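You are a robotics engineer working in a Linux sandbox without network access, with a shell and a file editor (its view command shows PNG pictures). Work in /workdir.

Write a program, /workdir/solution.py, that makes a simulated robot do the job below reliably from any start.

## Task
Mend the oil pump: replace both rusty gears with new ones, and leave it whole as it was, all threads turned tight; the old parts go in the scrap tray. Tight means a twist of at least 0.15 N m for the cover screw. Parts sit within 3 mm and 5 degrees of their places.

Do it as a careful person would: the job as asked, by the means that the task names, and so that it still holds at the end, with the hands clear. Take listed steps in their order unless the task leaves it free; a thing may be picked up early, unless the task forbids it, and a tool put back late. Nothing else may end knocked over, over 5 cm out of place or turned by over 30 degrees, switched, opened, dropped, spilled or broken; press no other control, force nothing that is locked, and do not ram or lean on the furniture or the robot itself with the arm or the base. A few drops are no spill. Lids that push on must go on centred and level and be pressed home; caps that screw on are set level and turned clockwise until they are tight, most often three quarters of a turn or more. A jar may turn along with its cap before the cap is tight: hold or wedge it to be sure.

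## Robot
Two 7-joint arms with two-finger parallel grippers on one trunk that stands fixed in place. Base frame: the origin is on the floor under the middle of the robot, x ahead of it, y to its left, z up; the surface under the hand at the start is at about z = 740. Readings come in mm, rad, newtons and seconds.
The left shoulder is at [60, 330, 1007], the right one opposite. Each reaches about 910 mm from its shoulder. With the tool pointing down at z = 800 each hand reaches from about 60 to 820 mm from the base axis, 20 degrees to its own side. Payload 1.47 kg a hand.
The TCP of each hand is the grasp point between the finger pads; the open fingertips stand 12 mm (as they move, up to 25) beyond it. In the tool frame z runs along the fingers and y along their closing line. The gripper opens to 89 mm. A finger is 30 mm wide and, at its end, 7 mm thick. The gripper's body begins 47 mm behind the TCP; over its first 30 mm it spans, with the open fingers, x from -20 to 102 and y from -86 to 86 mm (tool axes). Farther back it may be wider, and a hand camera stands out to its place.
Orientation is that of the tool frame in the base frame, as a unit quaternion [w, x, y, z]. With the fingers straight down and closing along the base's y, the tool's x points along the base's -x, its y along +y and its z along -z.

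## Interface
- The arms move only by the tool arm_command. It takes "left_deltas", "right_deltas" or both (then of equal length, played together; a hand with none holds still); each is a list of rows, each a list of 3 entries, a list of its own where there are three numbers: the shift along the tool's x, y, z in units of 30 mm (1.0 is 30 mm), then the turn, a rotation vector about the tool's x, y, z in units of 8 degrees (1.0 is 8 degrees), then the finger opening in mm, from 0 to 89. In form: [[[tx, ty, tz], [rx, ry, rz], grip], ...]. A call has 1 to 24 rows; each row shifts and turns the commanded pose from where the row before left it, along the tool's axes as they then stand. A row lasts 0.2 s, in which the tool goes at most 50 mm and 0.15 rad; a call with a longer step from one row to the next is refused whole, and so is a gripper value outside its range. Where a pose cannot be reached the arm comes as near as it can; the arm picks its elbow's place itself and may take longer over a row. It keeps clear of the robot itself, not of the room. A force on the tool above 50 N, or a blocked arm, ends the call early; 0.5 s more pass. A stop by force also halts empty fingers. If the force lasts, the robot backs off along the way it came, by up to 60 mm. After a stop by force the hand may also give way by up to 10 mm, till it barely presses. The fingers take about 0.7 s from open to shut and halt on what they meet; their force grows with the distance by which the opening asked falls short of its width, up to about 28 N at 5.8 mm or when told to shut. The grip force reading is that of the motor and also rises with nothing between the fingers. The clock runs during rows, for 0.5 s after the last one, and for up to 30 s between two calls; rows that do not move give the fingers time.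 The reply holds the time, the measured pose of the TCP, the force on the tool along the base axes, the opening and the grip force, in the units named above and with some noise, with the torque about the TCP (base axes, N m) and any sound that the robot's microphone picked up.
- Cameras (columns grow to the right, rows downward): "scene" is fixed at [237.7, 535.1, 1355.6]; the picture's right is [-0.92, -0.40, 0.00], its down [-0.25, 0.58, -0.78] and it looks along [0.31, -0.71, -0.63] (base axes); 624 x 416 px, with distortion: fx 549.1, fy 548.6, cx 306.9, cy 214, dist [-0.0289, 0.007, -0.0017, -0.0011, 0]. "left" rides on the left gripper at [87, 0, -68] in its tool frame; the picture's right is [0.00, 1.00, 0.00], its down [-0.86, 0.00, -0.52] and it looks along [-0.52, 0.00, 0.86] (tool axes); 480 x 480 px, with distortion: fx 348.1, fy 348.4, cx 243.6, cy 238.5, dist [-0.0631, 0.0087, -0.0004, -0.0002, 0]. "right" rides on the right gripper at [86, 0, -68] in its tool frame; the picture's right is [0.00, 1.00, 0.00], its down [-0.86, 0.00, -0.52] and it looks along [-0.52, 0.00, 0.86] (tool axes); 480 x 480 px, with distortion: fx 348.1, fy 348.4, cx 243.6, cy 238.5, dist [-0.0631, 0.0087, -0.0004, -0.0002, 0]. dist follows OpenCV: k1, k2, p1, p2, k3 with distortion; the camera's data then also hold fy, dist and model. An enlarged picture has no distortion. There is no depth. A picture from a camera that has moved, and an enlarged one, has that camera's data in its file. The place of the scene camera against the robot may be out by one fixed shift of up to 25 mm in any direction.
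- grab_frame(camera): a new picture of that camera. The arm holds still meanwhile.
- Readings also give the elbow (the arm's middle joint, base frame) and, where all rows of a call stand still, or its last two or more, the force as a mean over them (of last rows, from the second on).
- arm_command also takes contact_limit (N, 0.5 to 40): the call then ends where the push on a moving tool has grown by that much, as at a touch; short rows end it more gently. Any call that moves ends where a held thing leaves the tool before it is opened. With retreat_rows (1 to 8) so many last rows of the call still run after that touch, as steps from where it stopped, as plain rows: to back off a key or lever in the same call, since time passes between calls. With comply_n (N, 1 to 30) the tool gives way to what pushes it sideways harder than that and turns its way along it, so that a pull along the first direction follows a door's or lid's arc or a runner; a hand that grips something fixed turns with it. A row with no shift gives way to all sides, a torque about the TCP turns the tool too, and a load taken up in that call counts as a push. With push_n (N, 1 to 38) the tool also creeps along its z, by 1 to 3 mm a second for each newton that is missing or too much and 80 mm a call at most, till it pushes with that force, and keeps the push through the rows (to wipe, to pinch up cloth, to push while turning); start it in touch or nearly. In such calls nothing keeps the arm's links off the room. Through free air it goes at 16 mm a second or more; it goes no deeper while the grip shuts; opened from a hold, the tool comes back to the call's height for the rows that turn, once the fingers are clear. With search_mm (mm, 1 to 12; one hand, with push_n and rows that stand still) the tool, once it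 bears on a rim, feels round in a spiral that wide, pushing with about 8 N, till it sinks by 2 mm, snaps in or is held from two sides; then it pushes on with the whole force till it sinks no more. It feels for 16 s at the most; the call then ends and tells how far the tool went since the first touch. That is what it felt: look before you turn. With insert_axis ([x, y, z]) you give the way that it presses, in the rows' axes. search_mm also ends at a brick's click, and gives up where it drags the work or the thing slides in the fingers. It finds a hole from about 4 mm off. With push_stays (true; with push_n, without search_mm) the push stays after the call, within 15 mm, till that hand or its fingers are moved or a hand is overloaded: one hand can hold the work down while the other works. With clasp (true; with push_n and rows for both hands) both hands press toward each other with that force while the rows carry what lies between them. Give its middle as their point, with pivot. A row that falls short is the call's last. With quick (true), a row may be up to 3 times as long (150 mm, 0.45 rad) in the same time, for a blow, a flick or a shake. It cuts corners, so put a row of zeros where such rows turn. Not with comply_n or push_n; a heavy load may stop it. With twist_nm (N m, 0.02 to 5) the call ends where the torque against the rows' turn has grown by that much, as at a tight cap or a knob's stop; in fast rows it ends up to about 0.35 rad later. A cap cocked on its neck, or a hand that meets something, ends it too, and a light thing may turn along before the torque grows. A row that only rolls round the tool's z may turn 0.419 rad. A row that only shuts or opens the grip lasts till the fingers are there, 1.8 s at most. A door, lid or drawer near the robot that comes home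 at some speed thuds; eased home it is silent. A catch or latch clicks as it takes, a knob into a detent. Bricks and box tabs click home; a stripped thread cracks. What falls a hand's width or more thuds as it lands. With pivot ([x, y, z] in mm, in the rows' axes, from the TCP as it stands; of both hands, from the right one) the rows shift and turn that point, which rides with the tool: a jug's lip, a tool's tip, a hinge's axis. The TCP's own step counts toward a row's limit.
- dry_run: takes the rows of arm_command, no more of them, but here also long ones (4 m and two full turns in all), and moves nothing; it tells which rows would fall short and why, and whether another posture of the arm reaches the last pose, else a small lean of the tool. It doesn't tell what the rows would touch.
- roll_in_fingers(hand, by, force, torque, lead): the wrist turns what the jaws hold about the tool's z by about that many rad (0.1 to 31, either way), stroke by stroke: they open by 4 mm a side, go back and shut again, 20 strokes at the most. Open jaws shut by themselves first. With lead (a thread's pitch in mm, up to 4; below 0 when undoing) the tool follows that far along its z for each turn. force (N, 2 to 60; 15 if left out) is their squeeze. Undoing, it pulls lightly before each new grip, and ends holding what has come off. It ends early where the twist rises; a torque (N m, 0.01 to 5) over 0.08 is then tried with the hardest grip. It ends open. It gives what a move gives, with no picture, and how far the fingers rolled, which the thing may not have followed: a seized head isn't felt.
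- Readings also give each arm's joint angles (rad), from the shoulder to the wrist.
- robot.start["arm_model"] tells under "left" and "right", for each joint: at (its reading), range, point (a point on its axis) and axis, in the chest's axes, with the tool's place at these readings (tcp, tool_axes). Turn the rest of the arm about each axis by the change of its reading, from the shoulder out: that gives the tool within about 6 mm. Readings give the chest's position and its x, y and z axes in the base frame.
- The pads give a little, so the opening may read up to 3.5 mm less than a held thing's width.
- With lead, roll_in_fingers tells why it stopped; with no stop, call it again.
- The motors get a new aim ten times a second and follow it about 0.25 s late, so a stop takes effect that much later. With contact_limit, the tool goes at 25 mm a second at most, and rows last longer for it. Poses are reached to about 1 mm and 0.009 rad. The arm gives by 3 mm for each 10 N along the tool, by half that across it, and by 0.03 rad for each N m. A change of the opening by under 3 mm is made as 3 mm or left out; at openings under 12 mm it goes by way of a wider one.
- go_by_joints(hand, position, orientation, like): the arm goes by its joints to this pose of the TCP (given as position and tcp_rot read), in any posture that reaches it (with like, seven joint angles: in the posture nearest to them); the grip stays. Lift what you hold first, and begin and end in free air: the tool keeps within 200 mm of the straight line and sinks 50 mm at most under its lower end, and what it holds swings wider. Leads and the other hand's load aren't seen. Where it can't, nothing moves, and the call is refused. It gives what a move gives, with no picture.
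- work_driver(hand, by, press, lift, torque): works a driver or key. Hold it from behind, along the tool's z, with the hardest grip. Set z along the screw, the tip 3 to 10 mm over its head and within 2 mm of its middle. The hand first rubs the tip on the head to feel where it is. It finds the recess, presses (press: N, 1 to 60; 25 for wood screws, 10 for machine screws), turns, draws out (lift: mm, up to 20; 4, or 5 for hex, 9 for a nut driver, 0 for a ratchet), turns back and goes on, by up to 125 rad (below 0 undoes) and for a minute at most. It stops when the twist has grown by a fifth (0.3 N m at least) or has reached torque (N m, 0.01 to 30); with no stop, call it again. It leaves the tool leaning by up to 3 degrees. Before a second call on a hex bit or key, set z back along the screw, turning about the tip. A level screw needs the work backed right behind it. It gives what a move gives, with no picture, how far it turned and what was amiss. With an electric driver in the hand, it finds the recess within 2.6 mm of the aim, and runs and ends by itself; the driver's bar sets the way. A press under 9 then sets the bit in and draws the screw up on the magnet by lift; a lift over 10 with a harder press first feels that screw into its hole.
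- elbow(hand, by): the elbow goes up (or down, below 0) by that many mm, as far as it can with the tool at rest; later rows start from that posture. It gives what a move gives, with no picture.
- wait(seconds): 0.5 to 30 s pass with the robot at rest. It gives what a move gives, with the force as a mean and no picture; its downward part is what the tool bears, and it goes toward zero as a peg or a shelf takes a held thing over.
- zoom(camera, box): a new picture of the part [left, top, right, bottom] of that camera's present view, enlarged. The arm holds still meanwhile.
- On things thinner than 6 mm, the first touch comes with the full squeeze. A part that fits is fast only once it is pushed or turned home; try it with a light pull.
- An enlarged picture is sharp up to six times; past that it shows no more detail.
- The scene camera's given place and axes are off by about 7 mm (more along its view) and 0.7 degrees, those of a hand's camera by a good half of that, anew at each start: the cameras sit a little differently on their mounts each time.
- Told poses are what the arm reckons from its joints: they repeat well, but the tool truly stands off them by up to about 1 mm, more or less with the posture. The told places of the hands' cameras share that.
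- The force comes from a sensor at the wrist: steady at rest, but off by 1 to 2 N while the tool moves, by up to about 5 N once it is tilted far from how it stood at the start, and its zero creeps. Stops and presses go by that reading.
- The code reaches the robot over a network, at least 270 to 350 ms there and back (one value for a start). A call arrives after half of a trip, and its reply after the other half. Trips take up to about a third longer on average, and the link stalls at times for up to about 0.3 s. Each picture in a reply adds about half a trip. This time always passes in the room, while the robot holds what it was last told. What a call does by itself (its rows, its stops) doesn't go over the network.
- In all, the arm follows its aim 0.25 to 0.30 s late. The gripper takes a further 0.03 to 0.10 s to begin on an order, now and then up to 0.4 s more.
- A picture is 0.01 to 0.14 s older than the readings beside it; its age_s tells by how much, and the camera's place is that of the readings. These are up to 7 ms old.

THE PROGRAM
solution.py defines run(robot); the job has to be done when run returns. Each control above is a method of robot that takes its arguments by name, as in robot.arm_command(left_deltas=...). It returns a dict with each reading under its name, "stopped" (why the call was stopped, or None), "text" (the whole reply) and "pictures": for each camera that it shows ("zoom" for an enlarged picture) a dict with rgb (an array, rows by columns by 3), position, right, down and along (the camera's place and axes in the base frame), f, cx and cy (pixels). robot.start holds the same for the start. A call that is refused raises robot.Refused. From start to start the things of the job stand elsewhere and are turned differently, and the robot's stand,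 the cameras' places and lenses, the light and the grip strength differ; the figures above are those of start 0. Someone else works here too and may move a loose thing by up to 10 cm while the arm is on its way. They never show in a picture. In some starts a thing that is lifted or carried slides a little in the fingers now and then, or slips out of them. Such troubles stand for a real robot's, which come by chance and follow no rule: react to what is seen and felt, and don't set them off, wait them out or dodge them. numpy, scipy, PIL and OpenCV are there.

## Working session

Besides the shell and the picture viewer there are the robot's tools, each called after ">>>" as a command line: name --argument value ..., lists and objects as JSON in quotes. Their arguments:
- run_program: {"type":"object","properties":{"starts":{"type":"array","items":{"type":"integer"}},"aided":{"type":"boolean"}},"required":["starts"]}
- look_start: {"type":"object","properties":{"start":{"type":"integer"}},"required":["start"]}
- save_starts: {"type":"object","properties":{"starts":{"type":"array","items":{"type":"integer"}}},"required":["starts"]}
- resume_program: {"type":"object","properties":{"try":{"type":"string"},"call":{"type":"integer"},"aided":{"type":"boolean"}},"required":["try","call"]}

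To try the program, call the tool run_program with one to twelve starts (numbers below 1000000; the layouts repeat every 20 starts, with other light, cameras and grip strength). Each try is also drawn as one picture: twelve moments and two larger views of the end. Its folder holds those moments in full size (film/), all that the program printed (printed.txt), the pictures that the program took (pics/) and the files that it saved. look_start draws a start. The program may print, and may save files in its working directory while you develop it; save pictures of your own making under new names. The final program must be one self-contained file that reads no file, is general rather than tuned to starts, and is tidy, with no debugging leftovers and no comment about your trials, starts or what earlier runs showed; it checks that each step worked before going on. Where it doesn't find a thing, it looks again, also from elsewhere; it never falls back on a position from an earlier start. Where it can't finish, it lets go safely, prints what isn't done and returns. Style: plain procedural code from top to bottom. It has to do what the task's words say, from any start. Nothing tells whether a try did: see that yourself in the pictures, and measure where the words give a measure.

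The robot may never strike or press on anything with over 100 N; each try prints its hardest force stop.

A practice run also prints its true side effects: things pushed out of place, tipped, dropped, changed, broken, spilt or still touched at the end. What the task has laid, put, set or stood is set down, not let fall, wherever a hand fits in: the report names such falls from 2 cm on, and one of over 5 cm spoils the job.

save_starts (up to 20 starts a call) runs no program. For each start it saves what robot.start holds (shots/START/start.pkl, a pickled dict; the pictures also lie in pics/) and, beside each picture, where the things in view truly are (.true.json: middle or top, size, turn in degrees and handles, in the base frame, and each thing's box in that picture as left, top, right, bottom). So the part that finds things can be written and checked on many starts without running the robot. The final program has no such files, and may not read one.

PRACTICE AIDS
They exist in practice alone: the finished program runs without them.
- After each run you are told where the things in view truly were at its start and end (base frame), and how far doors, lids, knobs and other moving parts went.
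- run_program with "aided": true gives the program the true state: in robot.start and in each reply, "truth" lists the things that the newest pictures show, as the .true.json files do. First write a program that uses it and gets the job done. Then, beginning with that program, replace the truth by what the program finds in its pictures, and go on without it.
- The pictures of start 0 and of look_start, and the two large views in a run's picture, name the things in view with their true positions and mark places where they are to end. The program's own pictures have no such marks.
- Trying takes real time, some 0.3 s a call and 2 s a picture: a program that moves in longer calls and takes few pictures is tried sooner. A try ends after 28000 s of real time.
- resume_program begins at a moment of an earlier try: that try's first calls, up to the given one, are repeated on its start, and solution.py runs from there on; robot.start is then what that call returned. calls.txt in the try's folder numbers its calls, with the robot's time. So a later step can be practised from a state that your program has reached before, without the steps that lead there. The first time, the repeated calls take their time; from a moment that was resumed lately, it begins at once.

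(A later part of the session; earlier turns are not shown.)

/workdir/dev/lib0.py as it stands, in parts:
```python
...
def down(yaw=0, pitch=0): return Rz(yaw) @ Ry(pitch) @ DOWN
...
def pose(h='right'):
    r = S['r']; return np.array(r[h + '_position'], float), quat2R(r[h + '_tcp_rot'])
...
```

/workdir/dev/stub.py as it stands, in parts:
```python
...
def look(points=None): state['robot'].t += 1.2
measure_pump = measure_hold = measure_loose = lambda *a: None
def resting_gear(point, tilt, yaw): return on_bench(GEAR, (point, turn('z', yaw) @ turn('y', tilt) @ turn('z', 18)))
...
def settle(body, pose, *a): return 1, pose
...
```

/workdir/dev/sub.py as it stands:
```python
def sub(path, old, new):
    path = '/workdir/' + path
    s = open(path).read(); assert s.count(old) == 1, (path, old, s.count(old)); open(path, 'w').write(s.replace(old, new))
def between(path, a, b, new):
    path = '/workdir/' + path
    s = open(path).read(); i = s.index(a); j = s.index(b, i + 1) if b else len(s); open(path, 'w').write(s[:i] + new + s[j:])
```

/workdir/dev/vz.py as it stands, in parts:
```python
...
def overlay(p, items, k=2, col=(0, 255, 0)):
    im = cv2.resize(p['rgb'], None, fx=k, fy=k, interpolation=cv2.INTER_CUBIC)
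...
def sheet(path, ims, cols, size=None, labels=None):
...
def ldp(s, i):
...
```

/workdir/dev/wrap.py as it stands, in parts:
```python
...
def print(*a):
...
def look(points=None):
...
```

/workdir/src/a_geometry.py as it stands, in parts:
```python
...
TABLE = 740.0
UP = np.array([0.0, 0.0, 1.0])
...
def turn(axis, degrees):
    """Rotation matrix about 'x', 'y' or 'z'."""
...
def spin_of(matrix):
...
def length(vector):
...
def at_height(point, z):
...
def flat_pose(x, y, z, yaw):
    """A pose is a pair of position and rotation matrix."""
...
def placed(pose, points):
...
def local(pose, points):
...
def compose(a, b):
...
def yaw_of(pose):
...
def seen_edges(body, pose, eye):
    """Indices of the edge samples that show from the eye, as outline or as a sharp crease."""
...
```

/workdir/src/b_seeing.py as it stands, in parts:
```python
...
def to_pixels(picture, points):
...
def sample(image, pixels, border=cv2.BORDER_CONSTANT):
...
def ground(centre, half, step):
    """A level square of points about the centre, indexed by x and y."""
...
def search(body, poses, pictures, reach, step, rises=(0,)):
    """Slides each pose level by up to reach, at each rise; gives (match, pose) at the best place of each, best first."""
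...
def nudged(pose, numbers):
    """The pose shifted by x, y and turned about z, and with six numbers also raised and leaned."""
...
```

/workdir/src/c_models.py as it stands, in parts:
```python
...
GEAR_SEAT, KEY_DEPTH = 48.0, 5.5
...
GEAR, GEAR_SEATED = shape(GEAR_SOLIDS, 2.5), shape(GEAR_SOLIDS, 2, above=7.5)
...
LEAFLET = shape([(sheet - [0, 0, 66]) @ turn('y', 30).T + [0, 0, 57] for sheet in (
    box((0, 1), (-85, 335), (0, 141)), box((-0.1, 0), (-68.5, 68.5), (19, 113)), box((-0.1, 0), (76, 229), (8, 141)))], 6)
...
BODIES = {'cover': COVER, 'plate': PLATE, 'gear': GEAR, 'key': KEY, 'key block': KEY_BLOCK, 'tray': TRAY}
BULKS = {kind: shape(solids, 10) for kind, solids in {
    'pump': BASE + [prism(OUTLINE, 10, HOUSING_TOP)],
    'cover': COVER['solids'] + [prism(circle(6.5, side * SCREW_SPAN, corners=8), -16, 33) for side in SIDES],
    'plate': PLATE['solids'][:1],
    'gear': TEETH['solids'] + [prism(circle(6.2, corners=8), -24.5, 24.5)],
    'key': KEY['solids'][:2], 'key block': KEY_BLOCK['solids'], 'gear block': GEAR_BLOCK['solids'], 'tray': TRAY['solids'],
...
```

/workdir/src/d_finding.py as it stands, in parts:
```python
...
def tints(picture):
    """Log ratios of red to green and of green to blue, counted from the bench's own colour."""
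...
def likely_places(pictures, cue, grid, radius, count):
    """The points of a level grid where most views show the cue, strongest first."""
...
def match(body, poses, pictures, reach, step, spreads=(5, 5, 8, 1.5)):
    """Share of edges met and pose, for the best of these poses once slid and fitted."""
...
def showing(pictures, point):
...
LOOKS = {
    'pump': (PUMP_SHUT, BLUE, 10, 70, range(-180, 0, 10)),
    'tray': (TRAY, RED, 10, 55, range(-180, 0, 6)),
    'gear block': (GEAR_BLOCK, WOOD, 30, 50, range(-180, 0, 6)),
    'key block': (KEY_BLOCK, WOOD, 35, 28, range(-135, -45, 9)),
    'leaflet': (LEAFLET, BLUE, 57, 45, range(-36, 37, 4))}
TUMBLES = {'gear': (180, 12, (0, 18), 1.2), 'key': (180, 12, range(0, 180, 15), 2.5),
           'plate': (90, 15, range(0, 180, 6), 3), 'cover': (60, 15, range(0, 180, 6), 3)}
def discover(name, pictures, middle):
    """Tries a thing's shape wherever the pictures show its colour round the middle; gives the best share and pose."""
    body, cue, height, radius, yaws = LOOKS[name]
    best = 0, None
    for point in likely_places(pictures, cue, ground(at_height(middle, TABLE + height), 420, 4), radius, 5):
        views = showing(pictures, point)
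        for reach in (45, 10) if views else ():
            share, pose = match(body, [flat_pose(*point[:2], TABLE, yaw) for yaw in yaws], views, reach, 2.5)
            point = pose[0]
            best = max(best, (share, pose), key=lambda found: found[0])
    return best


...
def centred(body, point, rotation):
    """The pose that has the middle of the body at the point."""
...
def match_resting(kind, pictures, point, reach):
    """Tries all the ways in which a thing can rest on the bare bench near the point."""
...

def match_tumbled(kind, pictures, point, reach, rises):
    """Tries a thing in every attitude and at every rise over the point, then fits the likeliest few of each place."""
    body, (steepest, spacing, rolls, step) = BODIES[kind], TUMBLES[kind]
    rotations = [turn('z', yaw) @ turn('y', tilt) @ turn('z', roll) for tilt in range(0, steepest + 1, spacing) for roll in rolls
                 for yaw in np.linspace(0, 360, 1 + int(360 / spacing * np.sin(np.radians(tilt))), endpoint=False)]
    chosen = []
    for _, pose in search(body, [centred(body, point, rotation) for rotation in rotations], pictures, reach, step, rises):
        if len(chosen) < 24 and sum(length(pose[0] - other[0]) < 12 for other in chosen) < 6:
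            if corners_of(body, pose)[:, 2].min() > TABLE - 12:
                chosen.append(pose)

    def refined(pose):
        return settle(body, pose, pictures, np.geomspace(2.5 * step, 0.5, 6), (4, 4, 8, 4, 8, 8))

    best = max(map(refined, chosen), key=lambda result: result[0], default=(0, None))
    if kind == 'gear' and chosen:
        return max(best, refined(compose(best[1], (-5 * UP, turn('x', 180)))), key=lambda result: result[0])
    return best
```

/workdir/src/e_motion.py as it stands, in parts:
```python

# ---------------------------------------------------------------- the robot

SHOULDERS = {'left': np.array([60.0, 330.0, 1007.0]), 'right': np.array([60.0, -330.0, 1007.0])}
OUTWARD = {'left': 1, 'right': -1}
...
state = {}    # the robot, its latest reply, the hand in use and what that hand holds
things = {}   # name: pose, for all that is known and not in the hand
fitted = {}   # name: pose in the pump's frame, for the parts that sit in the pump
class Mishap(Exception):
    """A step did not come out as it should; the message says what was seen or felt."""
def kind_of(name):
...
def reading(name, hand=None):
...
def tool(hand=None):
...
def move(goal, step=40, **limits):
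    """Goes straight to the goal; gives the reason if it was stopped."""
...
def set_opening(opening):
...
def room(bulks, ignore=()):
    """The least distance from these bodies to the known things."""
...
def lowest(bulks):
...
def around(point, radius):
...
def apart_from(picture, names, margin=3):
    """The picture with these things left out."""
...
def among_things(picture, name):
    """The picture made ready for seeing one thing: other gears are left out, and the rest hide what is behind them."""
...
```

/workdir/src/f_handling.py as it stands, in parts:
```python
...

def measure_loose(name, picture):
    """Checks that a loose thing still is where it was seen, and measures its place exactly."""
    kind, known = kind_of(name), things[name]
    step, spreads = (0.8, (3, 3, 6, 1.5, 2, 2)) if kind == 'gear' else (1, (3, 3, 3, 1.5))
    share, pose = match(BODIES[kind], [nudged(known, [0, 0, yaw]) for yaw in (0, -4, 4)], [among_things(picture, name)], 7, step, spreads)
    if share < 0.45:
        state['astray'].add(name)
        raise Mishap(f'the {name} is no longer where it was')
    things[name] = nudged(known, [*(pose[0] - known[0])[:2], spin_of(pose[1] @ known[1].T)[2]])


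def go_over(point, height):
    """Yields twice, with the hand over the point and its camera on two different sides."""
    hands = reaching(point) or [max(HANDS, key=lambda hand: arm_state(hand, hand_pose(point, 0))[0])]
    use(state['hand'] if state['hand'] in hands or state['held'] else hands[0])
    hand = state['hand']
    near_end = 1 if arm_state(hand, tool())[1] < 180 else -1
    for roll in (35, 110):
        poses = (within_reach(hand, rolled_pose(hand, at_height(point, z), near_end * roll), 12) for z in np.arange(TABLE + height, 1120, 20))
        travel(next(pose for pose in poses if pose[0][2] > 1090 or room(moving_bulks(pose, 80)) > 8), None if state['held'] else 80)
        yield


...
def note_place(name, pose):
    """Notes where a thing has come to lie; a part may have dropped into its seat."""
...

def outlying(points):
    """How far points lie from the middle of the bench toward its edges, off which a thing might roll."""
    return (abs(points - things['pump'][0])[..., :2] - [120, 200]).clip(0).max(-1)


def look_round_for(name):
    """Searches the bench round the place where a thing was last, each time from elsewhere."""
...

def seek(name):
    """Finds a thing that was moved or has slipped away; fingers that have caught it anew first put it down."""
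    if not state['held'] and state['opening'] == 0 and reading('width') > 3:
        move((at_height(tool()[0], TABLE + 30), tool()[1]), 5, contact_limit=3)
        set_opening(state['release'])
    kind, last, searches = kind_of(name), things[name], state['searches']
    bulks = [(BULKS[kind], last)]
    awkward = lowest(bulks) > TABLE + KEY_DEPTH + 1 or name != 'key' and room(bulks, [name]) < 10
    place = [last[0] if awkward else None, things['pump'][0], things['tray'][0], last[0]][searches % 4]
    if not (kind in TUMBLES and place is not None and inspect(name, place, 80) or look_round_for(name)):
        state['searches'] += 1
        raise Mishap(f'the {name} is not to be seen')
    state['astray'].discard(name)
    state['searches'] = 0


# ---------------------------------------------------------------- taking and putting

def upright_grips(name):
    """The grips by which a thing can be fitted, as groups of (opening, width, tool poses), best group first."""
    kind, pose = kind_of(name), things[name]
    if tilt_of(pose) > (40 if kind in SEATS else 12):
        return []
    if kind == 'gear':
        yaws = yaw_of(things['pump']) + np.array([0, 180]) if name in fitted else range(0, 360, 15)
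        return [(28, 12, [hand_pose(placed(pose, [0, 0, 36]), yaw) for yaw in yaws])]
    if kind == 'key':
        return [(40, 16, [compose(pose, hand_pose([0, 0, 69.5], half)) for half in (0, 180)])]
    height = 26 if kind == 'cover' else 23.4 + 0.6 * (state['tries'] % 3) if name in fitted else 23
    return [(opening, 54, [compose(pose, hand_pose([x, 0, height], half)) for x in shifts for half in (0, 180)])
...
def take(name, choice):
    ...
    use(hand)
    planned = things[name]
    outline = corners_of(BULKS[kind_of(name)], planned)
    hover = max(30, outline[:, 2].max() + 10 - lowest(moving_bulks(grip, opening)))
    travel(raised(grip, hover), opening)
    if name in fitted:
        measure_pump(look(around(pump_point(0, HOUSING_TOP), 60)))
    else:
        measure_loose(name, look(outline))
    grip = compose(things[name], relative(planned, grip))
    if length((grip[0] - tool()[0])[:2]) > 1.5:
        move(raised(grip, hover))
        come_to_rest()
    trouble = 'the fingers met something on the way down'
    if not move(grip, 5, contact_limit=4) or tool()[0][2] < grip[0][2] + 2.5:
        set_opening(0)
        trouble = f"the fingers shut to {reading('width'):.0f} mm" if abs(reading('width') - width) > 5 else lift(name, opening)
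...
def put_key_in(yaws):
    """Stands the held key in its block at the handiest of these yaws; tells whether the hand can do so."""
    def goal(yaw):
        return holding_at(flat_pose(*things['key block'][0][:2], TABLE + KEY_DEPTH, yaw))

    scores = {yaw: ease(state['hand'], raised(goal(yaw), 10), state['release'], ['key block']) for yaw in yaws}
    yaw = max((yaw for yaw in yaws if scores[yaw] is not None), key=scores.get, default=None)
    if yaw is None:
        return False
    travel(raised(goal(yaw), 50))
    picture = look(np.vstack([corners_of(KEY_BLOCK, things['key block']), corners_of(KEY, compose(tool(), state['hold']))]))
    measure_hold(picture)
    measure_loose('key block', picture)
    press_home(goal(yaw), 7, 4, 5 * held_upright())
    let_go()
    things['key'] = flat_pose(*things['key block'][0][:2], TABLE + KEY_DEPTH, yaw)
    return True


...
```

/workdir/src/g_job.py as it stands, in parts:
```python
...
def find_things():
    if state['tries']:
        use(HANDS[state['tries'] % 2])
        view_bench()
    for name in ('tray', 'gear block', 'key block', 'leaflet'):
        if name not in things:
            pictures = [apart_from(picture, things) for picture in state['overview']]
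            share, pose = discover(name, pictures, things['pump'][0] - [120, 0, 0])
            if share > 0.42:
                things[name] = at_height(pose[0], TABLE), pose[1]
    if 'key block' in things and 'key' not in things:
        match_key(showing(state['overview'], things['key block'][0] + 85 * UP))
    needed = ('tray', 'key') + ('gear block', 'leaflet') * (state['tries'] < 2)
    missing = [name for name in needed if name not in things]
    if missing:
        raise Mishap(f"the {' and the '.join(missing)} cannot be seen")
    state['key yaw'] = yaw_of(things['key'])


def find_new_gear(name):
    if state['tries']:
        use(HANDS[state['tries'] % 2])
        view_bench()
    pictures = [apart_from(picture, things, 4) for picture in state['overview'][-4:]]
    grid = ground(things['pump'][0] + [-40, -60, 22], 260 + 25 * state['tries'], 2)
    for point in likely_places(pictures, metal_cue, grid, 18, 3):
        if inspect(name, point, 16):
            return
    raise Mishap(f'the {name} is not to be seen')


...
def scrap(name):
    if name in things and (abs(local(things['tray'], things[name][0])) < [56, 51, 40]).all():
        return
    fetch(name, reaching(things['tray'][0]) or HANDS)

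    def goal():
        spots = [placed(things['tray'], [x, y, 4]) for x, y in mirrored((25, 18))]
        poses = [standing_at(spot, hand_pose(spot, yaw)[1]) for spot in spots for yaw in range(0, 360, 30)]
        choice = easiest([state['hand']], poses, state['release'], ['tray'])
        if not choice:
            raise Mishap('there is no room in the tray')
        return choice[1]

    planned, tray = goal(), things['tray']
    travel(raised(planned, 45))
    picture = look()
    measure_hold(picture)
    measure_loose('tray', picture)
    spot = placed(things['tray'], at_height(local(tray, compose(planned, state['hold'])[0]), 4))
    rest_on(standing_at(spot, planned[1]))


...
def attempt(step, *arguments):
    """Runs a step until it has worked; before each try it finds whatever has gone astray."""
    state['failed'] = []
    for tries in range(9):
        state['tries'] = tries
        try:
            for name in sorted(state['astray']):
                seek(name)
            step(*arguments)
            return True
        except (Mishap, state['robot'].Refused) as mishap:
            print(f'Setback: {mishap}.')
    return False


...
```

View /workdir/v/a.png

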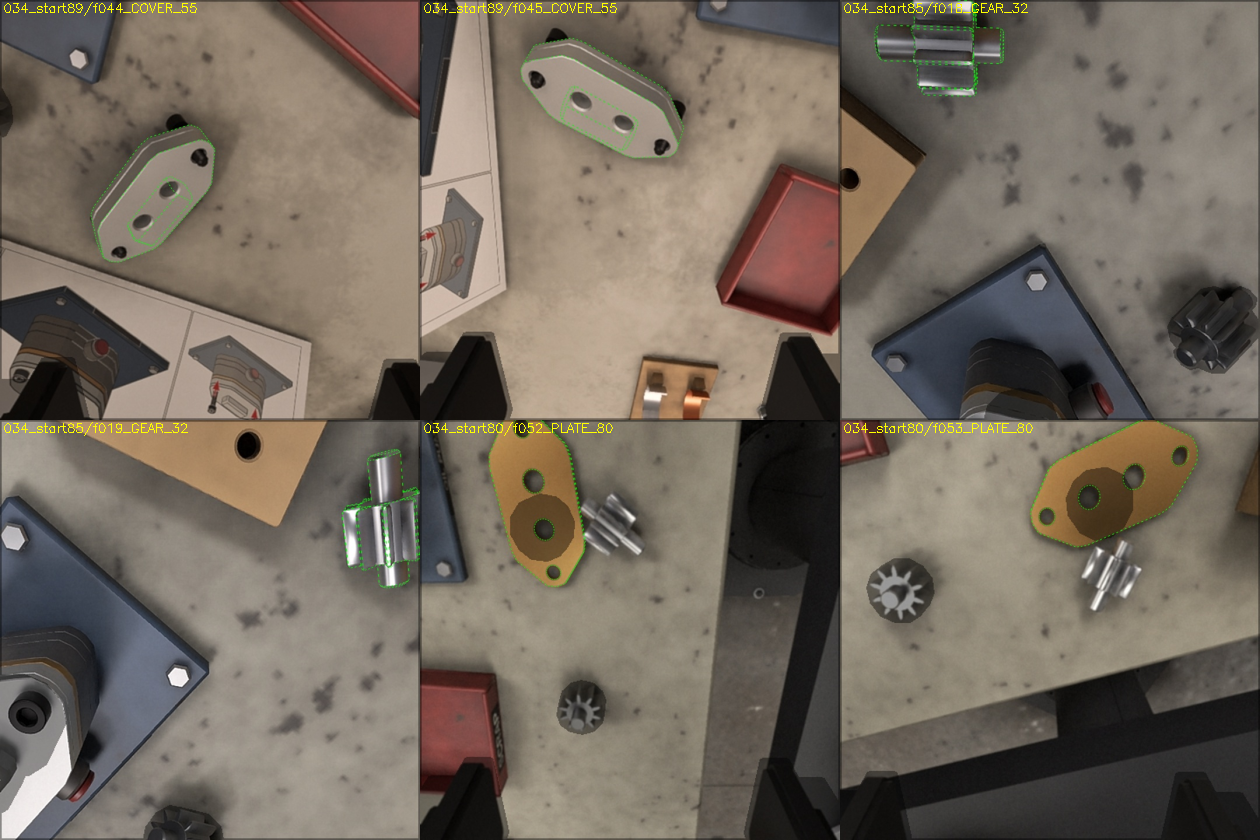

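```bash
cd /workdir && for r in runs/02[5-9]* runs/03*; do f=$r/log.txt; [ -f $f ] || f=$r/printed.txt; python3 - $f <<'E'
import sys,re
L=open(sys.argv[1]).read().split('\n')
last=''
for i,l in enumerate(L):
    if re.search(r'# *\d+ +take ',l): last=re.sub(' +',' ',l)
    if 'left the tool' in l and not any('INJECT' in x for x in L[max(0,i-3):i]): print(sys.argv[1].split('/')[1], last[:110], '|', re.sub(' +',' ',l)[:60])
E
done; grep -h "#40[2-5] " runs/034_start86/moves.txt | sed -E 's/ +/ /g' | cut -c1-220
python3 - <<'E'
import glob,re,os,collections
import numpy as np
for r in sorted(glob.glob('/workdir/runs/02[5-9]*')+glob.glob('/workdir/runs/03*')):
    f=r+'/log.txt' if os.path.exists(r+'/log.txt') else r+'/printed.txt'
    out=[];n=0
    for l in open(f):
        m=re.search(r'measure_hold +(\w+) .*share ([\d.]+).* n \[(.*)\]',l)
        if m:
            n+=1; v=np.array(eval(m.group(3)))
            if v[2]>2.3: out.append('%s%.0f'%(m.group(1)[0],v[2]))
    print(r.split('/')[-1],n,' '.join(out),end=' | ')
E
```

```text
030_start55  131.6 #63 take new gear 1 by right opening 46 w 34.0 lean 8 hold [-3.9 0. 17.4] |  136.8 #64 STOP stopped in row 16 (right hand): the held thi
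031_start55  131.0 #64 take new gear 1 by right opening 46 w 34.0 lean 8 hold [-3.4 0. 17.4] |  153.2 #82 STOP stopped in row 1 (right hand): the held thin
032_start54  941.4 #479 take new gear 1 by left opening 28 w 12.0 lean 0 hold [ 0.2 -0. 36.3] |  944.9 #481 STOP stopped in row 8 (left hand): the held thin
032_start56  417.8 #174 take plate by right opening 70 w 54.0 lean 0 hold [ 0.4 0. 23.4] |  420.7 #175 STOP stopped in row 4 (right hand): the held thi
032_start59  397.0 #161 take plate by right opening 70 w 53.9 lean 0 hold [ 0.6 0. 23.5] |  429.0 #178 STOP stopped in row 1 (left hand): the held thin
034_start86  963.9 #404 take plate by right opening 70 w 54.0 lean 0 hold [-0. 0. 23.1] |  966.1 #405 STOP stopped in row 4 (right hand): the held thi
 959.7 #402 right arm_ rows 6 {'contact_limit': 4} p [515.7, 124.0, 762.7] roll 225.3 lean 0.0 F [0.2, -0.1, 0.2] T [0.02, 0.02, 0.01] w 69.7 gf 0 j [33, 49, 17, 81, -16, 52, -37] bend 51 | | 
 961.6 #403 right arm_ rows 1 p [515.3, 124.7, 763.1] roll 225.2 lean 0.0 F [0.1, 0.3, 0.2] T [0.02, 0.01, 0.02] w 54.0 gf 25 j [33, 49, 17, 81, -16, 52, -37] bend 51 | | 
 963.9 #404 right arm_ rows 1 {'contact_limit': 10} p [515.4, 124.4, 799.0] roll 225.2 lean 0.0 F [0.3, -0.1, -1.6] T [0.03, 0.03, 0.0] w 54.0 gf 25 j [32, 46, 17, 80, -15, 56, -37] bend 55 | | 
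 966.1 #405 right arm_ rows 24 p [517.4, 121.9, 859.5] roll 223.1 lean 0.2 F [0.8, 0.3, 1.1] T [-0.06, 0.09, 0.01] w 0.0 gf 14 j [32, 41, 18, 78, -13, 63, -36] bend 62 | stopped in row 4 (right hand): the held thing left
025_start1 63 K6 | 025_start10 33 K5 | 025_start4 14  | 025_start7 38 K14 K5 K15 | 026_start4 0  | 027_start1 0  | 027_start4 0  | 028_start1 10  | 029_start24 22 K5 | 029_start28 28 K5 K2 K4 K5 K4 K4 | 029_start30 24 K6 K4 K4 | 029_start33 21  | 030_start40 0  | 030_start42 20  | 030_start45 27 K2 K9 K5 | 030_start46 25  | 030_start49 19  | 030_start51 23  | 030_start55 0  | 030_start58 31 G6 K6 K4 K5 K4 K7 K6 K5 K3 | 031_start55 6  | 032_start43 17  | 032_start52 18  | 032_start54 19 K3 K3 K5 K4 | 032_start56 18 K4 K2 G4 | 032_start57 22 K6 K3 K4 K4 | 032_start59 19 K5 K7 | 032_start60 22  | 032_start75 18  | 033_start61 8 K4 K4 | 033_start62 1  | 033_start64 0  | 033_start67 9  | 034_start80 12 G5 K4 | 034_start81 19  | 034_start83 4  | 034_start85 0  | 034_start86 29 K4 K7 K6 | 034_start88 22  | 034_start89 11 K3 K2 K2 K6 | 034_start91 1  | 
```

```bash
cd /workdir && cat > /tmp/t2.py <<'E'
exec(open('/workdir/dev/vz.py').read())
exec(open('/workdir/src/e_motion.py').read()); exec(open('/workdir/src/f_handling.py').read())
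exec(sys.argv[1])
for run in sorted(sum([glob.glob('/workdir/runs/%s*' % a) for a in sys.argv[2:]], [])):
    run=run.split('/')[-1]
    try: ps=[ldp(run,i) for i in (5,6,11,12)]; p=ldp(run,13)
    except Exception as e: continue
    things.clear(); things.update({k:v for k,v in p['things'].items() if k not in ('leaflet','key') and 'new' not in k})
    t=time.time(); share,pose=discover('leaflet',[apart_from(q,things) for q in ps],things['pump'][0]-[120,0,0])
    tr=[t for q in ps+[p] for t in q['truth'] or [] if t['name']=='leaflet' and 'centre' in t]
    print(run,'%.2f'%share,pose[0].round(1),'%.1f'%yaw_of(pose),(local(pose,tr[0]['centre']).round(1),round(tr[0]['yaw']+90-yaw_of(pose),1),tr[0]['size']) if tr else '','%.0fs'%(time.time()-t))
E
python3 /tmp/t2.py "pass" 030 032 034
```

```text
030_start40 0.68 [ 667.  -168.2  741.7] -12.3 (array([ 62.3, 127.4, 131.3]), np.float64(0.3), [420.0, 193.0, 265.0]) 2s
030_start42 0.60 [887.8 -65.9 736.1] 10.3 (array([ 52.2, 129.6, 136.9]), np.float64(-1.3), [420.0, 193.0, 265.0]) 1s
030_start45 0.80 [ 889.5 -229.7  743.4] 15.6 (array([ 62.3, 124.5, 129.6]), np.float64(0.4), [420.0, 193.0, 265.0]) 1s
030_start46 0.78 [ 869.  -111.5  742.3] -3.6 (array([ 62.1, 126.7, 130.7]), np.float64(-0.4), [420.0, 193.0, 265.0]) 1s
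030_start49 0.44 [839.2   0.7 741.2] 6.5 (array([ 56.1, 123.7, 131.8]), np.float64(-4.5), [420.0, 193.0, 265.0]) 1s
030_start51 0.55 [ 905.3 -109.2  730.8] -3.9 (array([ 46.4, 124.7, 142.2]), np.float64(-2.1), [420.0, 193.0, 265.0]) 1s
030_start55 0.75 [ 851.8 -117.8  745. ] 5.3 (array([ 70. , 124.9, 128. ]), np.float64(-0.3), [420.0, 193.0, 265.0]) 1s
030_start58 0.73 [ 718.6 -226.7  742.3] -7.2 (array([ 62.1, 126.4, 130.7]), np.float64(0.2), [420.0, 193.0, 265.0]) 1s
032_start43 0.76 [854.4 -17.9 741.7] 0.7 (array([ 66.1, 124.2, 131.3]), np.float64(0.3), [420.0, 193.0, 265.0]) 2s
032_start52 0.69 [ 744.3 -124.4  740.2] 8.4 (array([ 65.7, 125.2, 132.8]), np.float64(-1.4), [420.0, 193.0, 265.0]) 1s
032_start54 0.78 [758.7 -28.  742. ] -0.4 (array([ 59.3, 129.5, 131. ]), np.float64(0.4), [420.0, 193.0, 265.0]) 3s
032_start56 0.79 [ 743.5 -189.8  741.2] -3.2 (array([ 62.5, 127.5, 131.8]), np.float64(0.2), [420.0, 193.0, 265.0]) 2s
032_start57 0.68 [ 713.6 -252.   740.9] 11.9 (array([ 63.6, 125.6, 132.1]), np.float64(-0.9), [420.0, 193.0, 265.0]) 1s
032_start59 0.83 [ 854.7 -193.7  741.9] 15.0 (array([ 62.3, 126.9, 131.1]), np.float64(-0.0), [420.0, 193.0, 265.0]) 1s
032_start60 0.69 [ 667.2 -169.5  741.5] -12.1 (array([ 62.1, 128.4, 131.5]), np.float64(0.1), [420.0, 193.0, 265.0]) 2s
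032_start75 0.75 [ 859.9 -119.8  739.8] 3.9 (array([ 59. , 129.1, 133.2]), np.float64(1.1), [420.0, 193.0, 265.0]) 1s
034_start80 0.76 [ 668.1 -168.5  742.2] -12.1 (array([ 61.6, 127.2, 130.8]), np.float64(0.1), [420.0, 193.0, 265.0]) 2s
034_start81 0.69 [804.6  73.7 740.9] -1.9 (array([ 64.2, 125.6, 132.1]), np.float64(-1.1), [420.0, 193.0, 265.0]) 1s
034_start83 0.77 [856.2 -20.8 742.8] -0.2 (array([ 62.5, 128. , 130.2]), np.float64(1.2), [420.0, 193.0, 265.0]) 2s
034_start85 0.85 [ 887.9 -231.9  743.3] 14.9 (array([ 62.9, 127. , 129.7]), np.float64(1.1), [420.0, 193.0, 265.0]) 1s
034_start86 0.77 [ 868.6 -111.6  742.1] -3.9 (array([ 61.8, 127.1, 130.9]), np.float64(-0.1), [420.0, 193.0, 265.0]) 1s
034_start88 0.69 [803.7 -59.6 741.8] 3.2 (array([ 65.5, 127.1, 131.2]), np.float64(-1.2), [420.0, 193.0, 265.0]) 1s
034_start89 0.39 [836.2   1.4 743.8] 7.2 (array([ 60.5, 122. , 129.2]), np.float64(-5.2), [420.0, 193.0, 265.0]) 1s
034_start91 0.42 [ 911.3 -110.2  735.9] -6.0 (array([ 35.7, 126.6, 137.1]), np.float64(-0.0), [420.0, 193.0, 265.0]) 1s
```

```bash
cd /workdir && cat > /tmp/v1.py <<'E'
LOOKS['leaflet']=LOOKS['leaflet'][:4]+(range(-30,31,2),)
def discover(name, pictures, middle):
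    body, cue, height, radius, yaws = LOOKS[name]
    best = 0, None
    for point in likely_places(pictures, cue, ground(at_height(middle, TABLE + height), 420, 4), radius, 5):
        views = showing(pictures, point)
        for reach in (45, 25, 10) if views else ():
            share, pose = match(body, [flat_pose(*point[:2], TABLE, yaw) for yaw in yaws], views, reach, 2.5)
            point = pose[0]
            best = max(best, (share, pose), key=lambda found: found[0])
    return best
E
python3 /tmp/t2.py "exec(open('/tmp/v1.py').read())" 030_start4[29] 030_start5[15] 034_start89 034_start91 | cut -c1-110
cat > /tmp/t3.py <<'E'
exec(open('/workdir/dev/vz.py').read())
run='034_start91'
ps=[ldp(run,i) for i in (5,6,11,12)]
pose=flat_pose(0,0,740,-6); pose=(np.array([960,12,740])-pose[1]@[62,127,0],pose[1])
print(settle(LEAFLET,pose,ps,[2,1.2],(5,5,8,1.5)))
sheet('/workdir/v/a.png',[overlay(q,[(LEAFLET,pose)],2)[400:] for q in ps],2,700)
E
python3 /tmp/t3.py
```

```text
030_start42 0.74 [875.3 -63.8 742.6] 10.2 (array([ 63.9, 125.5, 130.4]), np.float64(-1.2), [420.0, 193.0, 265.
030_start49 0.74 [826.3   0.1 741.7] 1.5 (array([ 58.1, 128.4, 131.3]), np.float64(0.5), [420.0, 193.0, 265.0]
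030_start51 0.76 [ 888.8 -108.   741.8] -6.1 (array([ 58. , 126.9, 131.2]), np.float64(0.1), [420.0, 193.0, 26
030_start55 0.74 [ 856.8 -118.5  741.5] 4.3 (array([ 62.8, 127.1, 131.5]), np.float64(0.7), [420.0, 193.0, 265
034_start89 0.70 [824.8   2.1 742.3] 1.9 (array([ 60.4, 125.9, 130.7]), np.float64(0.1), [420.0, 193.0, 265.0]
034_start91 0.76 [ 887.9 -108.9  741.5] -6.1 (array([ 58.8, 127.9, 131.5]), np.float64(0.1), [420.0, 193.0, 26
(np.float64(0.6880907002752646), (array([ 885.63, -108.04,  739.78]), array([[ 1. ,  0.1,  0. ],
       [-0.1,  1. ,  0. ],
       [ 0. ,  0. ,  1. ]])))
```

View /workdir/v/a.png

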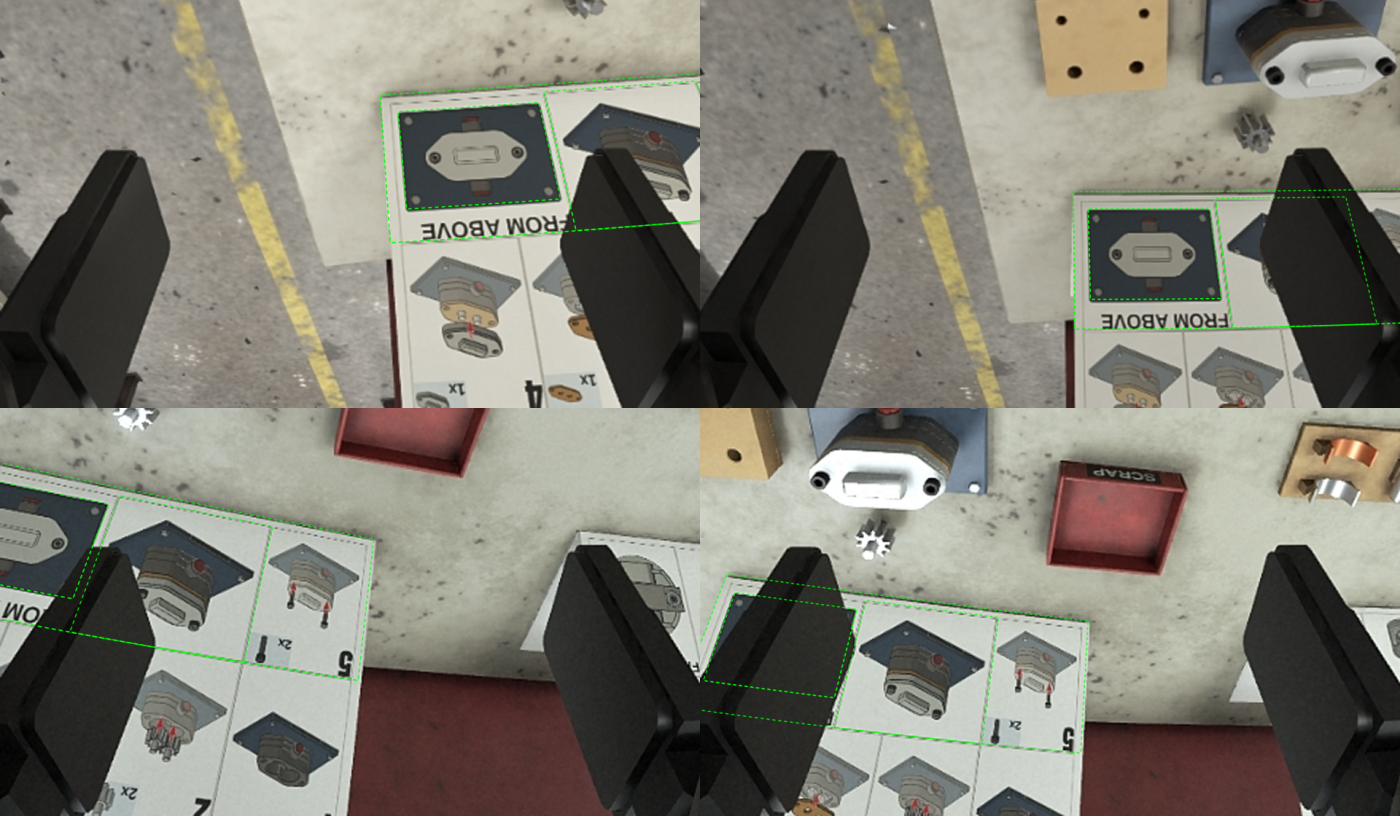

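```bash
cd /workdir && cat runs/03[0-4]*/log.txt runs/03[0-2]*/printed.txt 2>/dev/null | grep -o "discover [a-z ]* [A-Z_]* pic.*share [0-9.]*" | sed -E 's/discover ([a-z ]*) [A-Z_]* pic.*share/\1/' | sort | awk '{k=$1" "($2~/block/?$2:""); v=$NF; a[k]=a[k]" "v} END{for(k in a) print k": "a[k]}'
cat > /tmp/t4.py <<'E'
exec(open('/workdir/dev/vz.py').read())
exec(open('/workdir/src/e_motion.py').read()); exec(open('/workdir/src/f_handling.py').read())
# tint of gears in saved pictures
import os
out={'new':[], 'old':[]}
for run in ['030_start42','030_start45','030_start46','030_start49','030_start51','030_start58','034_start81','034_start86','034_start88','032_start43','032_start52','032_start57','032_start59','032_start60']:
    res={'new':[], 'old':[]}
    for f in sorted(glob.glob('/workdir/runs/%s/p*.pkl'%run))[12::2]:
        p=ldp(run,int(f[-7:-4]))
        th=dict(p['things'])
        if p['held']: th[p['held']]=compose(p['tool'],p['hold'])
        for k,pose in th.items():
            if 'gear ' in k and 'block' not in k and k not in p['fitted']:
                pts=placed(pose,GEAR['points'][seen_edges(GEAR,pose,p['camera'][0])]*[0.85,0.85,0.9])
                px=to_pixels(p,pts[:,None]); ok=sample(p['open'],px)[:,0]>0.5
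                if ok.mean()<0.7: continue
                im=sample(cv2.GaussianBlur(p['image'],(0,0),1),px)[ok,0]
                raw=np.log(im.mean(0)); 
                t=np.median(sample(tints(p).astype(np.float32),px)[ok,0],axis=0)
                res[k[:3]].append((t[0]+t[1],raw[0]-raw[2]))
    print(run,{k:(np.min(v,0).round(2).tolist(),np.max(v,0).round(2).tolist(),len(v)) for k,v in res.items() if v})
E
python3 /tmp/t4.py
```

```text
leaflet :  0.39 0.42 0.43 0.44 0.48 0.55 0.60 0.68 0.68 0.69 0.69 0.69 0.69 0.72 0.73 0.73 0.75 0.75 0.76 0.76 0.76 0.77 0.77 0.78 0.78 0.79 0.80 0.83 0.85
pump :  0.41 0.47 0.47 0.48 0.49 0.50 0.51 0.53 0.54 0.54 0.56 0.56 0.56 0.57 0.57 0.57 0.57 0.57 0.58 0.58 0.59 0.62 0.63 0.64 0.65 0.67 0.69 0.71
gear block:  0.66 0.68 0.71 0.73 0.73 0.73 0.74 0.75 0.76 0.77 0.78 0.79 0.79 0.81 0.82 0.82 0.83 0.84 0.84 0.84 0.84 0.85 0.86 0.87 0.87 0.87 0.90 0.91
key block:  0.54 0.55 0.62 0.63 0.66 0.69 0.70 0.73 0.73 0.74 0.75 0.75 0.75 0.75 0.75 0.76 0.77 0.77 0.78 0.78 0.79 0.80 0.81 0.81 0.81 0.82 0.83 0.85
tray :  0.64 0.67 0.67 0.70 0.70 0.70 0.71 0.71 0.71 0.71 0.71 0.71 0.71 0.72 0.72 0.72 0.74 0.74 0.75 0.75 0.75 0.76 0.76 0.76 0.76 0.77 0.77 0.79
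030_start42 {'new': ([-0.07999999821186066, -0.05000000074505806], [-0.019999999552965164, 0.009999999776482582], 5), 'old': ([0.3799999952316284, 0.3400000035762787], [0.3799999952316284, 0.3400000035762787], 1)}
030_start45 {'new': ([-0.11999999731779099, -0.05000000074505806], [-0.009999999776482582, 0.03999999910593033], 15), 'old': ([0.3700000047683716, 0.5099999904632568], [0.3700000047683716, 0.5099999904632568], 1)}
030_start46 {'new': ([-0.10999999940395355, -0.019999999552965164], [-0.0, 0.05999999865889549], 7), 'old': ([0.38999998569488525, 0.49000000953674316], [0.41999998688697815, 0.6399999856948853], 3)}
030_start49 {'new': ([-0.07999999821186066, -0.009999999776482582], [-0.029999999329447746, 0.029999999329447746], 3), 'old': ([0.3799999952316284, 0.4699999988079071], [0.3799999952316284, 0.4699999988079071], 1)}
030_start51 {'new': ([-0.12999999523162842, 0.0], [-0.0, 0.07999999821186066], 9)}
030_start58 {'new': ([-0.10999999940395355, -0.05000000074505806], [-0.0, 0.05999999865889549], 10), 'old': ([-0.10000000149011612, -0.019999999552965164], [0.4000000059604645, 0.5400000214576721], 2)}
034_start81 {'new': ([-0.10999999940395355, 0.09000000357627869], [-0.07999999821186066, 0.18000000715255737], 3), 'old': ([0.3700000047683716, 0.6499999761581421], [0.4099999964237213, 0.6899999976158142], 2)}
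034_start86 {'new': ([-0.11999999731779099, -0.009999999776482582], [0.10999999940395355, 0.14000000059604645], 9), 'old': ([0.4000000059604645, 0.5199999809265137], [0.5199999809265137, 0.7099999785423279], 8)}
034_start88 {'new': ([-0.05999999865889549, 0.09000000357627869], [-0.05999999865889549, 0.09000000357627869], 1), 'old': ([0.27000001072883606, 0.36000001430511475], [0.41999998688697815, 0.5], 6)}
032_start43 {'new': ([-0.10999999940395355, -0.009999999776482582], [-0.0, 0.07000000029802322], 5), 'old': ([0.3700000047683716, 0.5], [0.3700000047683716, 0.5], 1)}
032_start52 {'new': ([-0.10999999940395355, 0.05999999865889549], [-0.07000000029802322, 0.07999999821186066], 3)}
032_start57 {'new': ([-0.11999999731779099, 0.05000000074505806], [-0.05999999865889549, 0.10999999940395355], 9), 'old': ([0.4099999964237213, 0.41999998688697815], [0.41999998688697815, 0.6200000047683716], 2)}
032_start59 {'new': ([-0.09000000357627869, -0.029999999329447746], [-0.07999999821186066, 0.0], 3), 'old': ([-0.07999999821186066, 0.09000000357627869], [0.41999998688697815, 0.5299999713897705], 3)}
032_start60 {'new': ([-0.1599999964237213, 0.019999999552965164], [-0.03999999910593033, 0.10999999940395355], 16), 'old': ([0.3700000047683716, 0.6000000238418579], [0.38999998569488525, 0.6499999761581421], 2)}
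```

```bash
cd /workdir && cat > /tmp/e1.py <<'E'
exec(open('/workdir/dev/sub.py').read())
sub('src/d_finding.py', "57, 45, range(-36, 37, 4))}", "57, 45, range(-30, 31, 2))}")
sub('src/d_finding.py', "for reach in (45, 10) if views else ():", "for reach in (45, 25, 10) if views else ():")
between('src/d_finding.py', "def match_tumbled(", "\n\n# ---------------------------------------------------------------- the robot" , "") if False else None
s=open('/workdir/src/d_finding.py').read()
i=s.index('def match_tumbled(')
s=s[:i]+'''def match_tumbled(kind, pictures, point, reach, rises, hovering):
    """Tries a thing in every attitude and at every rise over the point, then fits the likeliest few of each place.

    hovering(pose) tells how far a pose is from anything that could bear it."""
    body, (steepest, spacing, rolls, step) = BODIES[kind], TUMBLES[kind]
    rotations = [turn('z', yaw) @ turn('y', tilt) @ turn('z', roll) for tilt in range(0, steepest + 1, spacing) for roll in rolls
                 for yaw in np.linspace(0, 360, 1 + int(360 / spacing * np.sin(np.radians(tilt))), endpoint=False)]
    chosen = []
    for _, pose in search(body, [centred(body, point, rotation) for rotation in rotations], pictures, reach, step, rises):
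        if len(chosen) < 24 and sum(length(pose[0] - other[0]) < 12 for other in chosen) < 6 and hovering(pose) < 12:
            chosen.append(pose)

    def refined(pose):
        share, pose = settle(body, pose, pictures, np.geomspace(2.5 * step, 0.5, 6), (4, 4, 8, 4, 8, 8))
        return share * (hovering(pose) < 4), pose

    best = max(map(refined, chosen), key=lambda result: result[0], default=(0, None))
    if kind == 'gear' and chosen:
        return max(best, refined(compose(best[1], (-5 * UP, turn('x', 180)))), key=lambda result: result[0])
    return best


def looks_rusty(pose, picture):
    points = GEAR['points'][seen_edges(GEAR, pose, picture['camera'][0])] * 0.85
    return np.median(sample(tints(picture).sum(2), to_pixels(picture, placed(pose, points)[:, None]))) > 0.19
'''
open('/workdir/src/d_finding.py','w').write(s)

between('src/f_handling.py', 'def measure_loose(name, picture):', 'def go_over(', '''def measure_loose(name, *pictures):
    """Measures the exact place of a loose thing; tells whether it still is where it was seen, else it counts as astray."""
    kind, known = kind_of(name), things[name]
    step, spreads = (0.8, (3, 3, 6, 1.5, 2, 2)) if kind == 'gear' else (1, (3, 3, 3, 1.5))
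    views = [among_things(picture, name) for picture in pictures]
    share, pose = match(BODIES[kind], [nudged(known, [0, 0, yaw]) for yaw in (0, -4, 4)], views, 7, step, spreads)
    if share > 0.45:
        things[name] = nudged(known, [*(pose[0] - known[0])[:2], spin_of(pose[1] @ known[1].T)[2]])
    else:
        state['astray'].add(name)
    return share > 0.45


def confirm(name, picture):
    if not measure_loose(name, picture):
        raise Mishap(f'the {name} is no longer where it was')


''')
sub('src/f_handling.py', "        measure_loose(name, look(outline))", "        confirm(name, look(outline))")
sub('src/f_handling.py', "    measure_loose('key block', picture)", "    confirm('key block', picture)")
sub('src/g_job.py', "    measure_loose('tray', picture)", "    confirm('tray', picture)")
E
cat dev/sub.py; python3 /tmp/e1.py; grep -n "def inspect" -A62 src/f_handling.py | head -5
```

```text
def sub(path, old, new):
    path = '/workdir/' + path
    s = open(path).read(); assert s.count(old) == 1, (path, old, s.count(old)); open(path, 'w').write(s.replace(old, new))
def between(path, a, b, new):
    path = '/workdir/' + path
    s = open(path).read(); i = s.index(a); j = s.index(b, i + 1) if b else len(s); open(path, 'w').write(s[:i] + new + s[j:])
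105:def inspect(name, point, reach):
106-    """Looks from two sides for a thing within reach of the point, at rest on the bench or else tumbled anyhow."""
107-    kind, point = kind_of(name), at_height(point, TABLE + 22)
108-    radius = reach + (24 if kind == 'gear' else 60)
109-    pictures = [among_things(look(around(point, radius)), name) for _ in go_over(point, 92 + radius)]
```

```bash
cd /workdir && cat > /tmp/e2.py <<'E'
exec(open('/workdir/dev/sub.py').read())
between('src/f_handling.py', 'def inspect(name, point, reach):', 'def outlying(', '''def in_tray(name):
    return name in things and (abs(local(things['tray'], things[name][0])) < [56, 51, 40]).all()


def inspect(name, point, reach):
    """Looks from two sides for a thing within reach of the point, at rest on the bench or else tumbled anyhow."""
    kind, point = kind_of(name), at_height(point, TABLE + 22)
    radius = reach + (24 if kind == 'gear' else 60)
    pictures = [among_things(look(around(point, radius)), name) for _ in go_over(point, 92 + radius)]
    spots, rises = [point], range(-18, 25, 6) if kind == 'gear' else range(-18, 91, 9)
    if kind == 'gear' and reach > 20:
        spots = [spot for rise in (3, 48) for spot in likely_places(pictures, metal_cue, ground(point + rise * UP, reach, 2), 18, 2)]
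        reach = 20

    def hovering(pose):
        height = lowest([(BODIES[kind], pose)]) - TABLE
        return max(-height, min(height, room([(BULKS[kind], pose)], [name, 'leaflet', *state['astray']])))

    def mistaken(pose):
        mixed = len({other[:3] for other in state['astray'] if kind_of(other) == 'gear'}) > 1
        return kind == 'gear' and mixed and looks_rusty(pose, pictures[0]) != name.startswith('old')

    found = [(share, pose) for share, pose in (match_resting(kind, pictures, spot, reach) for spot in spots) if not mistaken(pose)]
    for spot in spots if name in things or state['tries'] > 1 else ():
        if all(share < 0.6 for share, _ in found):
            share, pose = match_tumbled(kind, pictures, spot, reach, rises, hovering)
            found += [(share - 0.05, pose)] if share and not mistaken(pose) else []
    share, pose = max(found, key=lambda result: result[0], default=(0, None))
    if share > 0.45:
        note_place(name, pose)
    return share > 0.45


''')
between('src/f_handling.py', 'def seek(name):', '# ---------------------------------------------------------------- taking', '''def seek(name):
    """Finds a thing that was moved or has slipped away: where it fell, on the pump, in the tray, or on the bench."""
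    kind, last, searches = kind_of(name), things[name], state['searches']
    bulks = [(BULKS[kind], last)]
    awkward = lowest(bulks) > TABLE + KEY_DEPTH + 1 or name != 'key' and room(bulks, [name]) < 10
    place = [last[0] if awkward else None, things['pump'][0], things['tray'][0], last[0]][searches % 4]
    if not (kind in TUMBLES and place is not None and inspect(name, place, 80) or look_round_for(name)):
        state['searches'] += 1
        raise Mishap(f'the {name} is not to be seen')
    state['astray'].discard(name)
    state['searches'] = 0


def find_strays():
    """Finds what has gone astray, and what it may have knocked; fingers that have caught it anew first put it down."""
    if not state['held'] and state['opening'] == 0 and reading('width') > 3:
        move((at_height(tool()[0], TABLE + 30), tool()[1]), 5, contact_limit=3)
        set_opening(state['release'])
    place = things[min(state['astray'])][0]
    pictures = [look() for _ in go_over(place, 260)]
    for name, pose in list(things.items()):
        loose = kind_of(name) in BODIES and name not in {*fitted, *state['astray']} and (name == 'tray' or not in_tray(name))
        if loose and length((pose[0] - place)[:2]) < 170 and showing(pictures, pose[0]):
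            measure_loose(name, *showing(pictures, pose[0]))
    for name in sorted(state['astray']):
        seek(name)


''')
sub('src/g_job.py', """            for name in sorted(state['astray']):
                seek(name)
""", """            if state['astray']:
                find_strays()
""")
sub('src/g_job.py', "    if name in things and (abs(local(things['tray'], things[name][0])) < [56, 51, 40]).all():\n", "    if in_tray(name):\n")
sub('src/g_job.py', "likely_places(pictures, metal_cue, grid, 18, 3)", "likely_places(pictures, metal_cue, grid, 18, 4)")
sub('src/g_job.py', "            if share > 0.42:\n", "            if share > (0.55 if name == 'leaflet' else 0.42):\n")
sub('dev/stub.py', "measure_pump = measure_hold = measure_loose =", "measure_pump = measure_hold = confirm =")
E
python3 /tmp/e2.py; cat > /tmp/t6.py <<'E'
exec(open('/workdir/dev/vz.py').read())
exec(open('/workdir/src/e_motion.py').read()); exec(open('/workdir/src/f_handling.py').read())
_m=match
def match(*a):
    r=_m(*a); L.append(r[0]); return r
for run,ids in [('034_start85',(20,21)),('034_start85',(30,31)),('034_start89',(46,47)),('034_start89',(50,51)),('034_start83',(25,26)),('034_start83',(29,30)),('034_start91',(26,27)),('034_start80',(52,53))]+[(r,i) for r in ('034_start81','034_start86','034_start88','030_start45','030_start58') for i in ((5,6),(11,12))]:
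    ps=[ldp(run,i) for i in ids]
    if ids[0]<13:
        q=ldp(run,17); th=ldp(run,13)['things']; th.update({k:v for k,v in q['things'].items() if 'new' in k}); ft=q['fitted']
    else: th,ft=ps[0]['things'],ps[0]['fitted']
    things.clear(); things.update(th); fitted.clear(); fitted.update(ft); state.update(held=None)
    out=[]
    for name,pose in list(things.items()):
        state['astray']=set()
        if kind_of(name) in BODIES and name not in fitted and showing(ps,pose[0]):
            L=[]; measure_loose(name,*showing(ps,pose[0])); out.append('%s(%d) %.2f'%(name,len(showing(ps,pose[0])),L[0]))
    print(run,ids,'z %.0f'%ps[0]['tool'][0][2],', '.join(out))
E
python3 /tmp/t6.py
```

```text
034_start85 (20, 21) z 1030 tray(1) 0.68, key block(2) 0.29, key(2) 0.26, new gear 2(2) 0.61, new gear 1(2) 0.23
034_start85 (30, 31) z 1031 tray(2) 0.67, new gear 2(2) 0.64, new gear 1(1) 0.21
034_start89 (46, 47) z 1030 tray(1) 0.66, new gear 1(1) 0.72, new gear 2(1) 0.53, cover(2) 0.15
034_start89 (50, 51) z 1031 tray(1) 0.67, new gear 1(1) 0.72, new gear 2(1) 0.54, cover(2) 0.16
034_start83 (25, 26) z 924 
034_start83 (29, 30) z 971 tray(1) 0.65, new gear 2(2) 0.76, new gear 1(2) 0.60, key(2) 0.21
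034_start91 (26, 27) z 1030 tray(2) 0.67, key block(1) 0.77, key(1) 0.73, new gear 2(1) 0.31, new gear 1(2) 0.75
034_start80 (52, 53) z 972 tray(1) 0.61, new gear 1(2) 0.66, new gear 2(2) 0.15, plate(2) 0.13
034_start81 (5, 6) z 1090 key block(1) 0.85, key(1) 0.81, new gear 1(2) 0.71, new gear 2(2) 0.72
034_start81 (11, 12) z 1089 tray(2) 0.71, new gear 1(2) 0.74, new gear 2(2) 0.69
034_start86 (5, 6) z 1090 tray(2) 0.71, key block(2) 0.78, key(2) 0.59, new gear 1(1) 0.76, new gear 2(2) 0.63
034_start86 (11, 12) z 1090 key block(1) 0.86, key(1) 0.80, new gear 1(2) 0.70, new gear 2(1) 0.62
034_start88 (5, 6) z 1091 tray(2) 0.71, key block(1) 0.72, key(1) 0.51, new gear 1(2) 0.66
034_start88 (11, 12) z 1091 key block(1) 0.73, key(1) 0.77, new gear 1(2) 0.63, new gear 2(2) 0.65
030_start45 (5, 6) z 1090 tray(2) 0.76, key block(1) 0.71, new gear 1(2) 0.65, new gear 2(2) 0.65
030_start45 (11, 12) z 1090 key block(2) 0.79, key(2) 0.84, new gear 1(2) 0.64, new gear 2(1) 0.70
030_start58 (5, 6) z 1090 tray(2) 0.76, new gear 2(2) 0.55
030_start58 (11, 12) z 1090 key block(1) 0.79, key(1) 0.85, new gear 1(2) 0.66, new gear 2(2) 0.63
```

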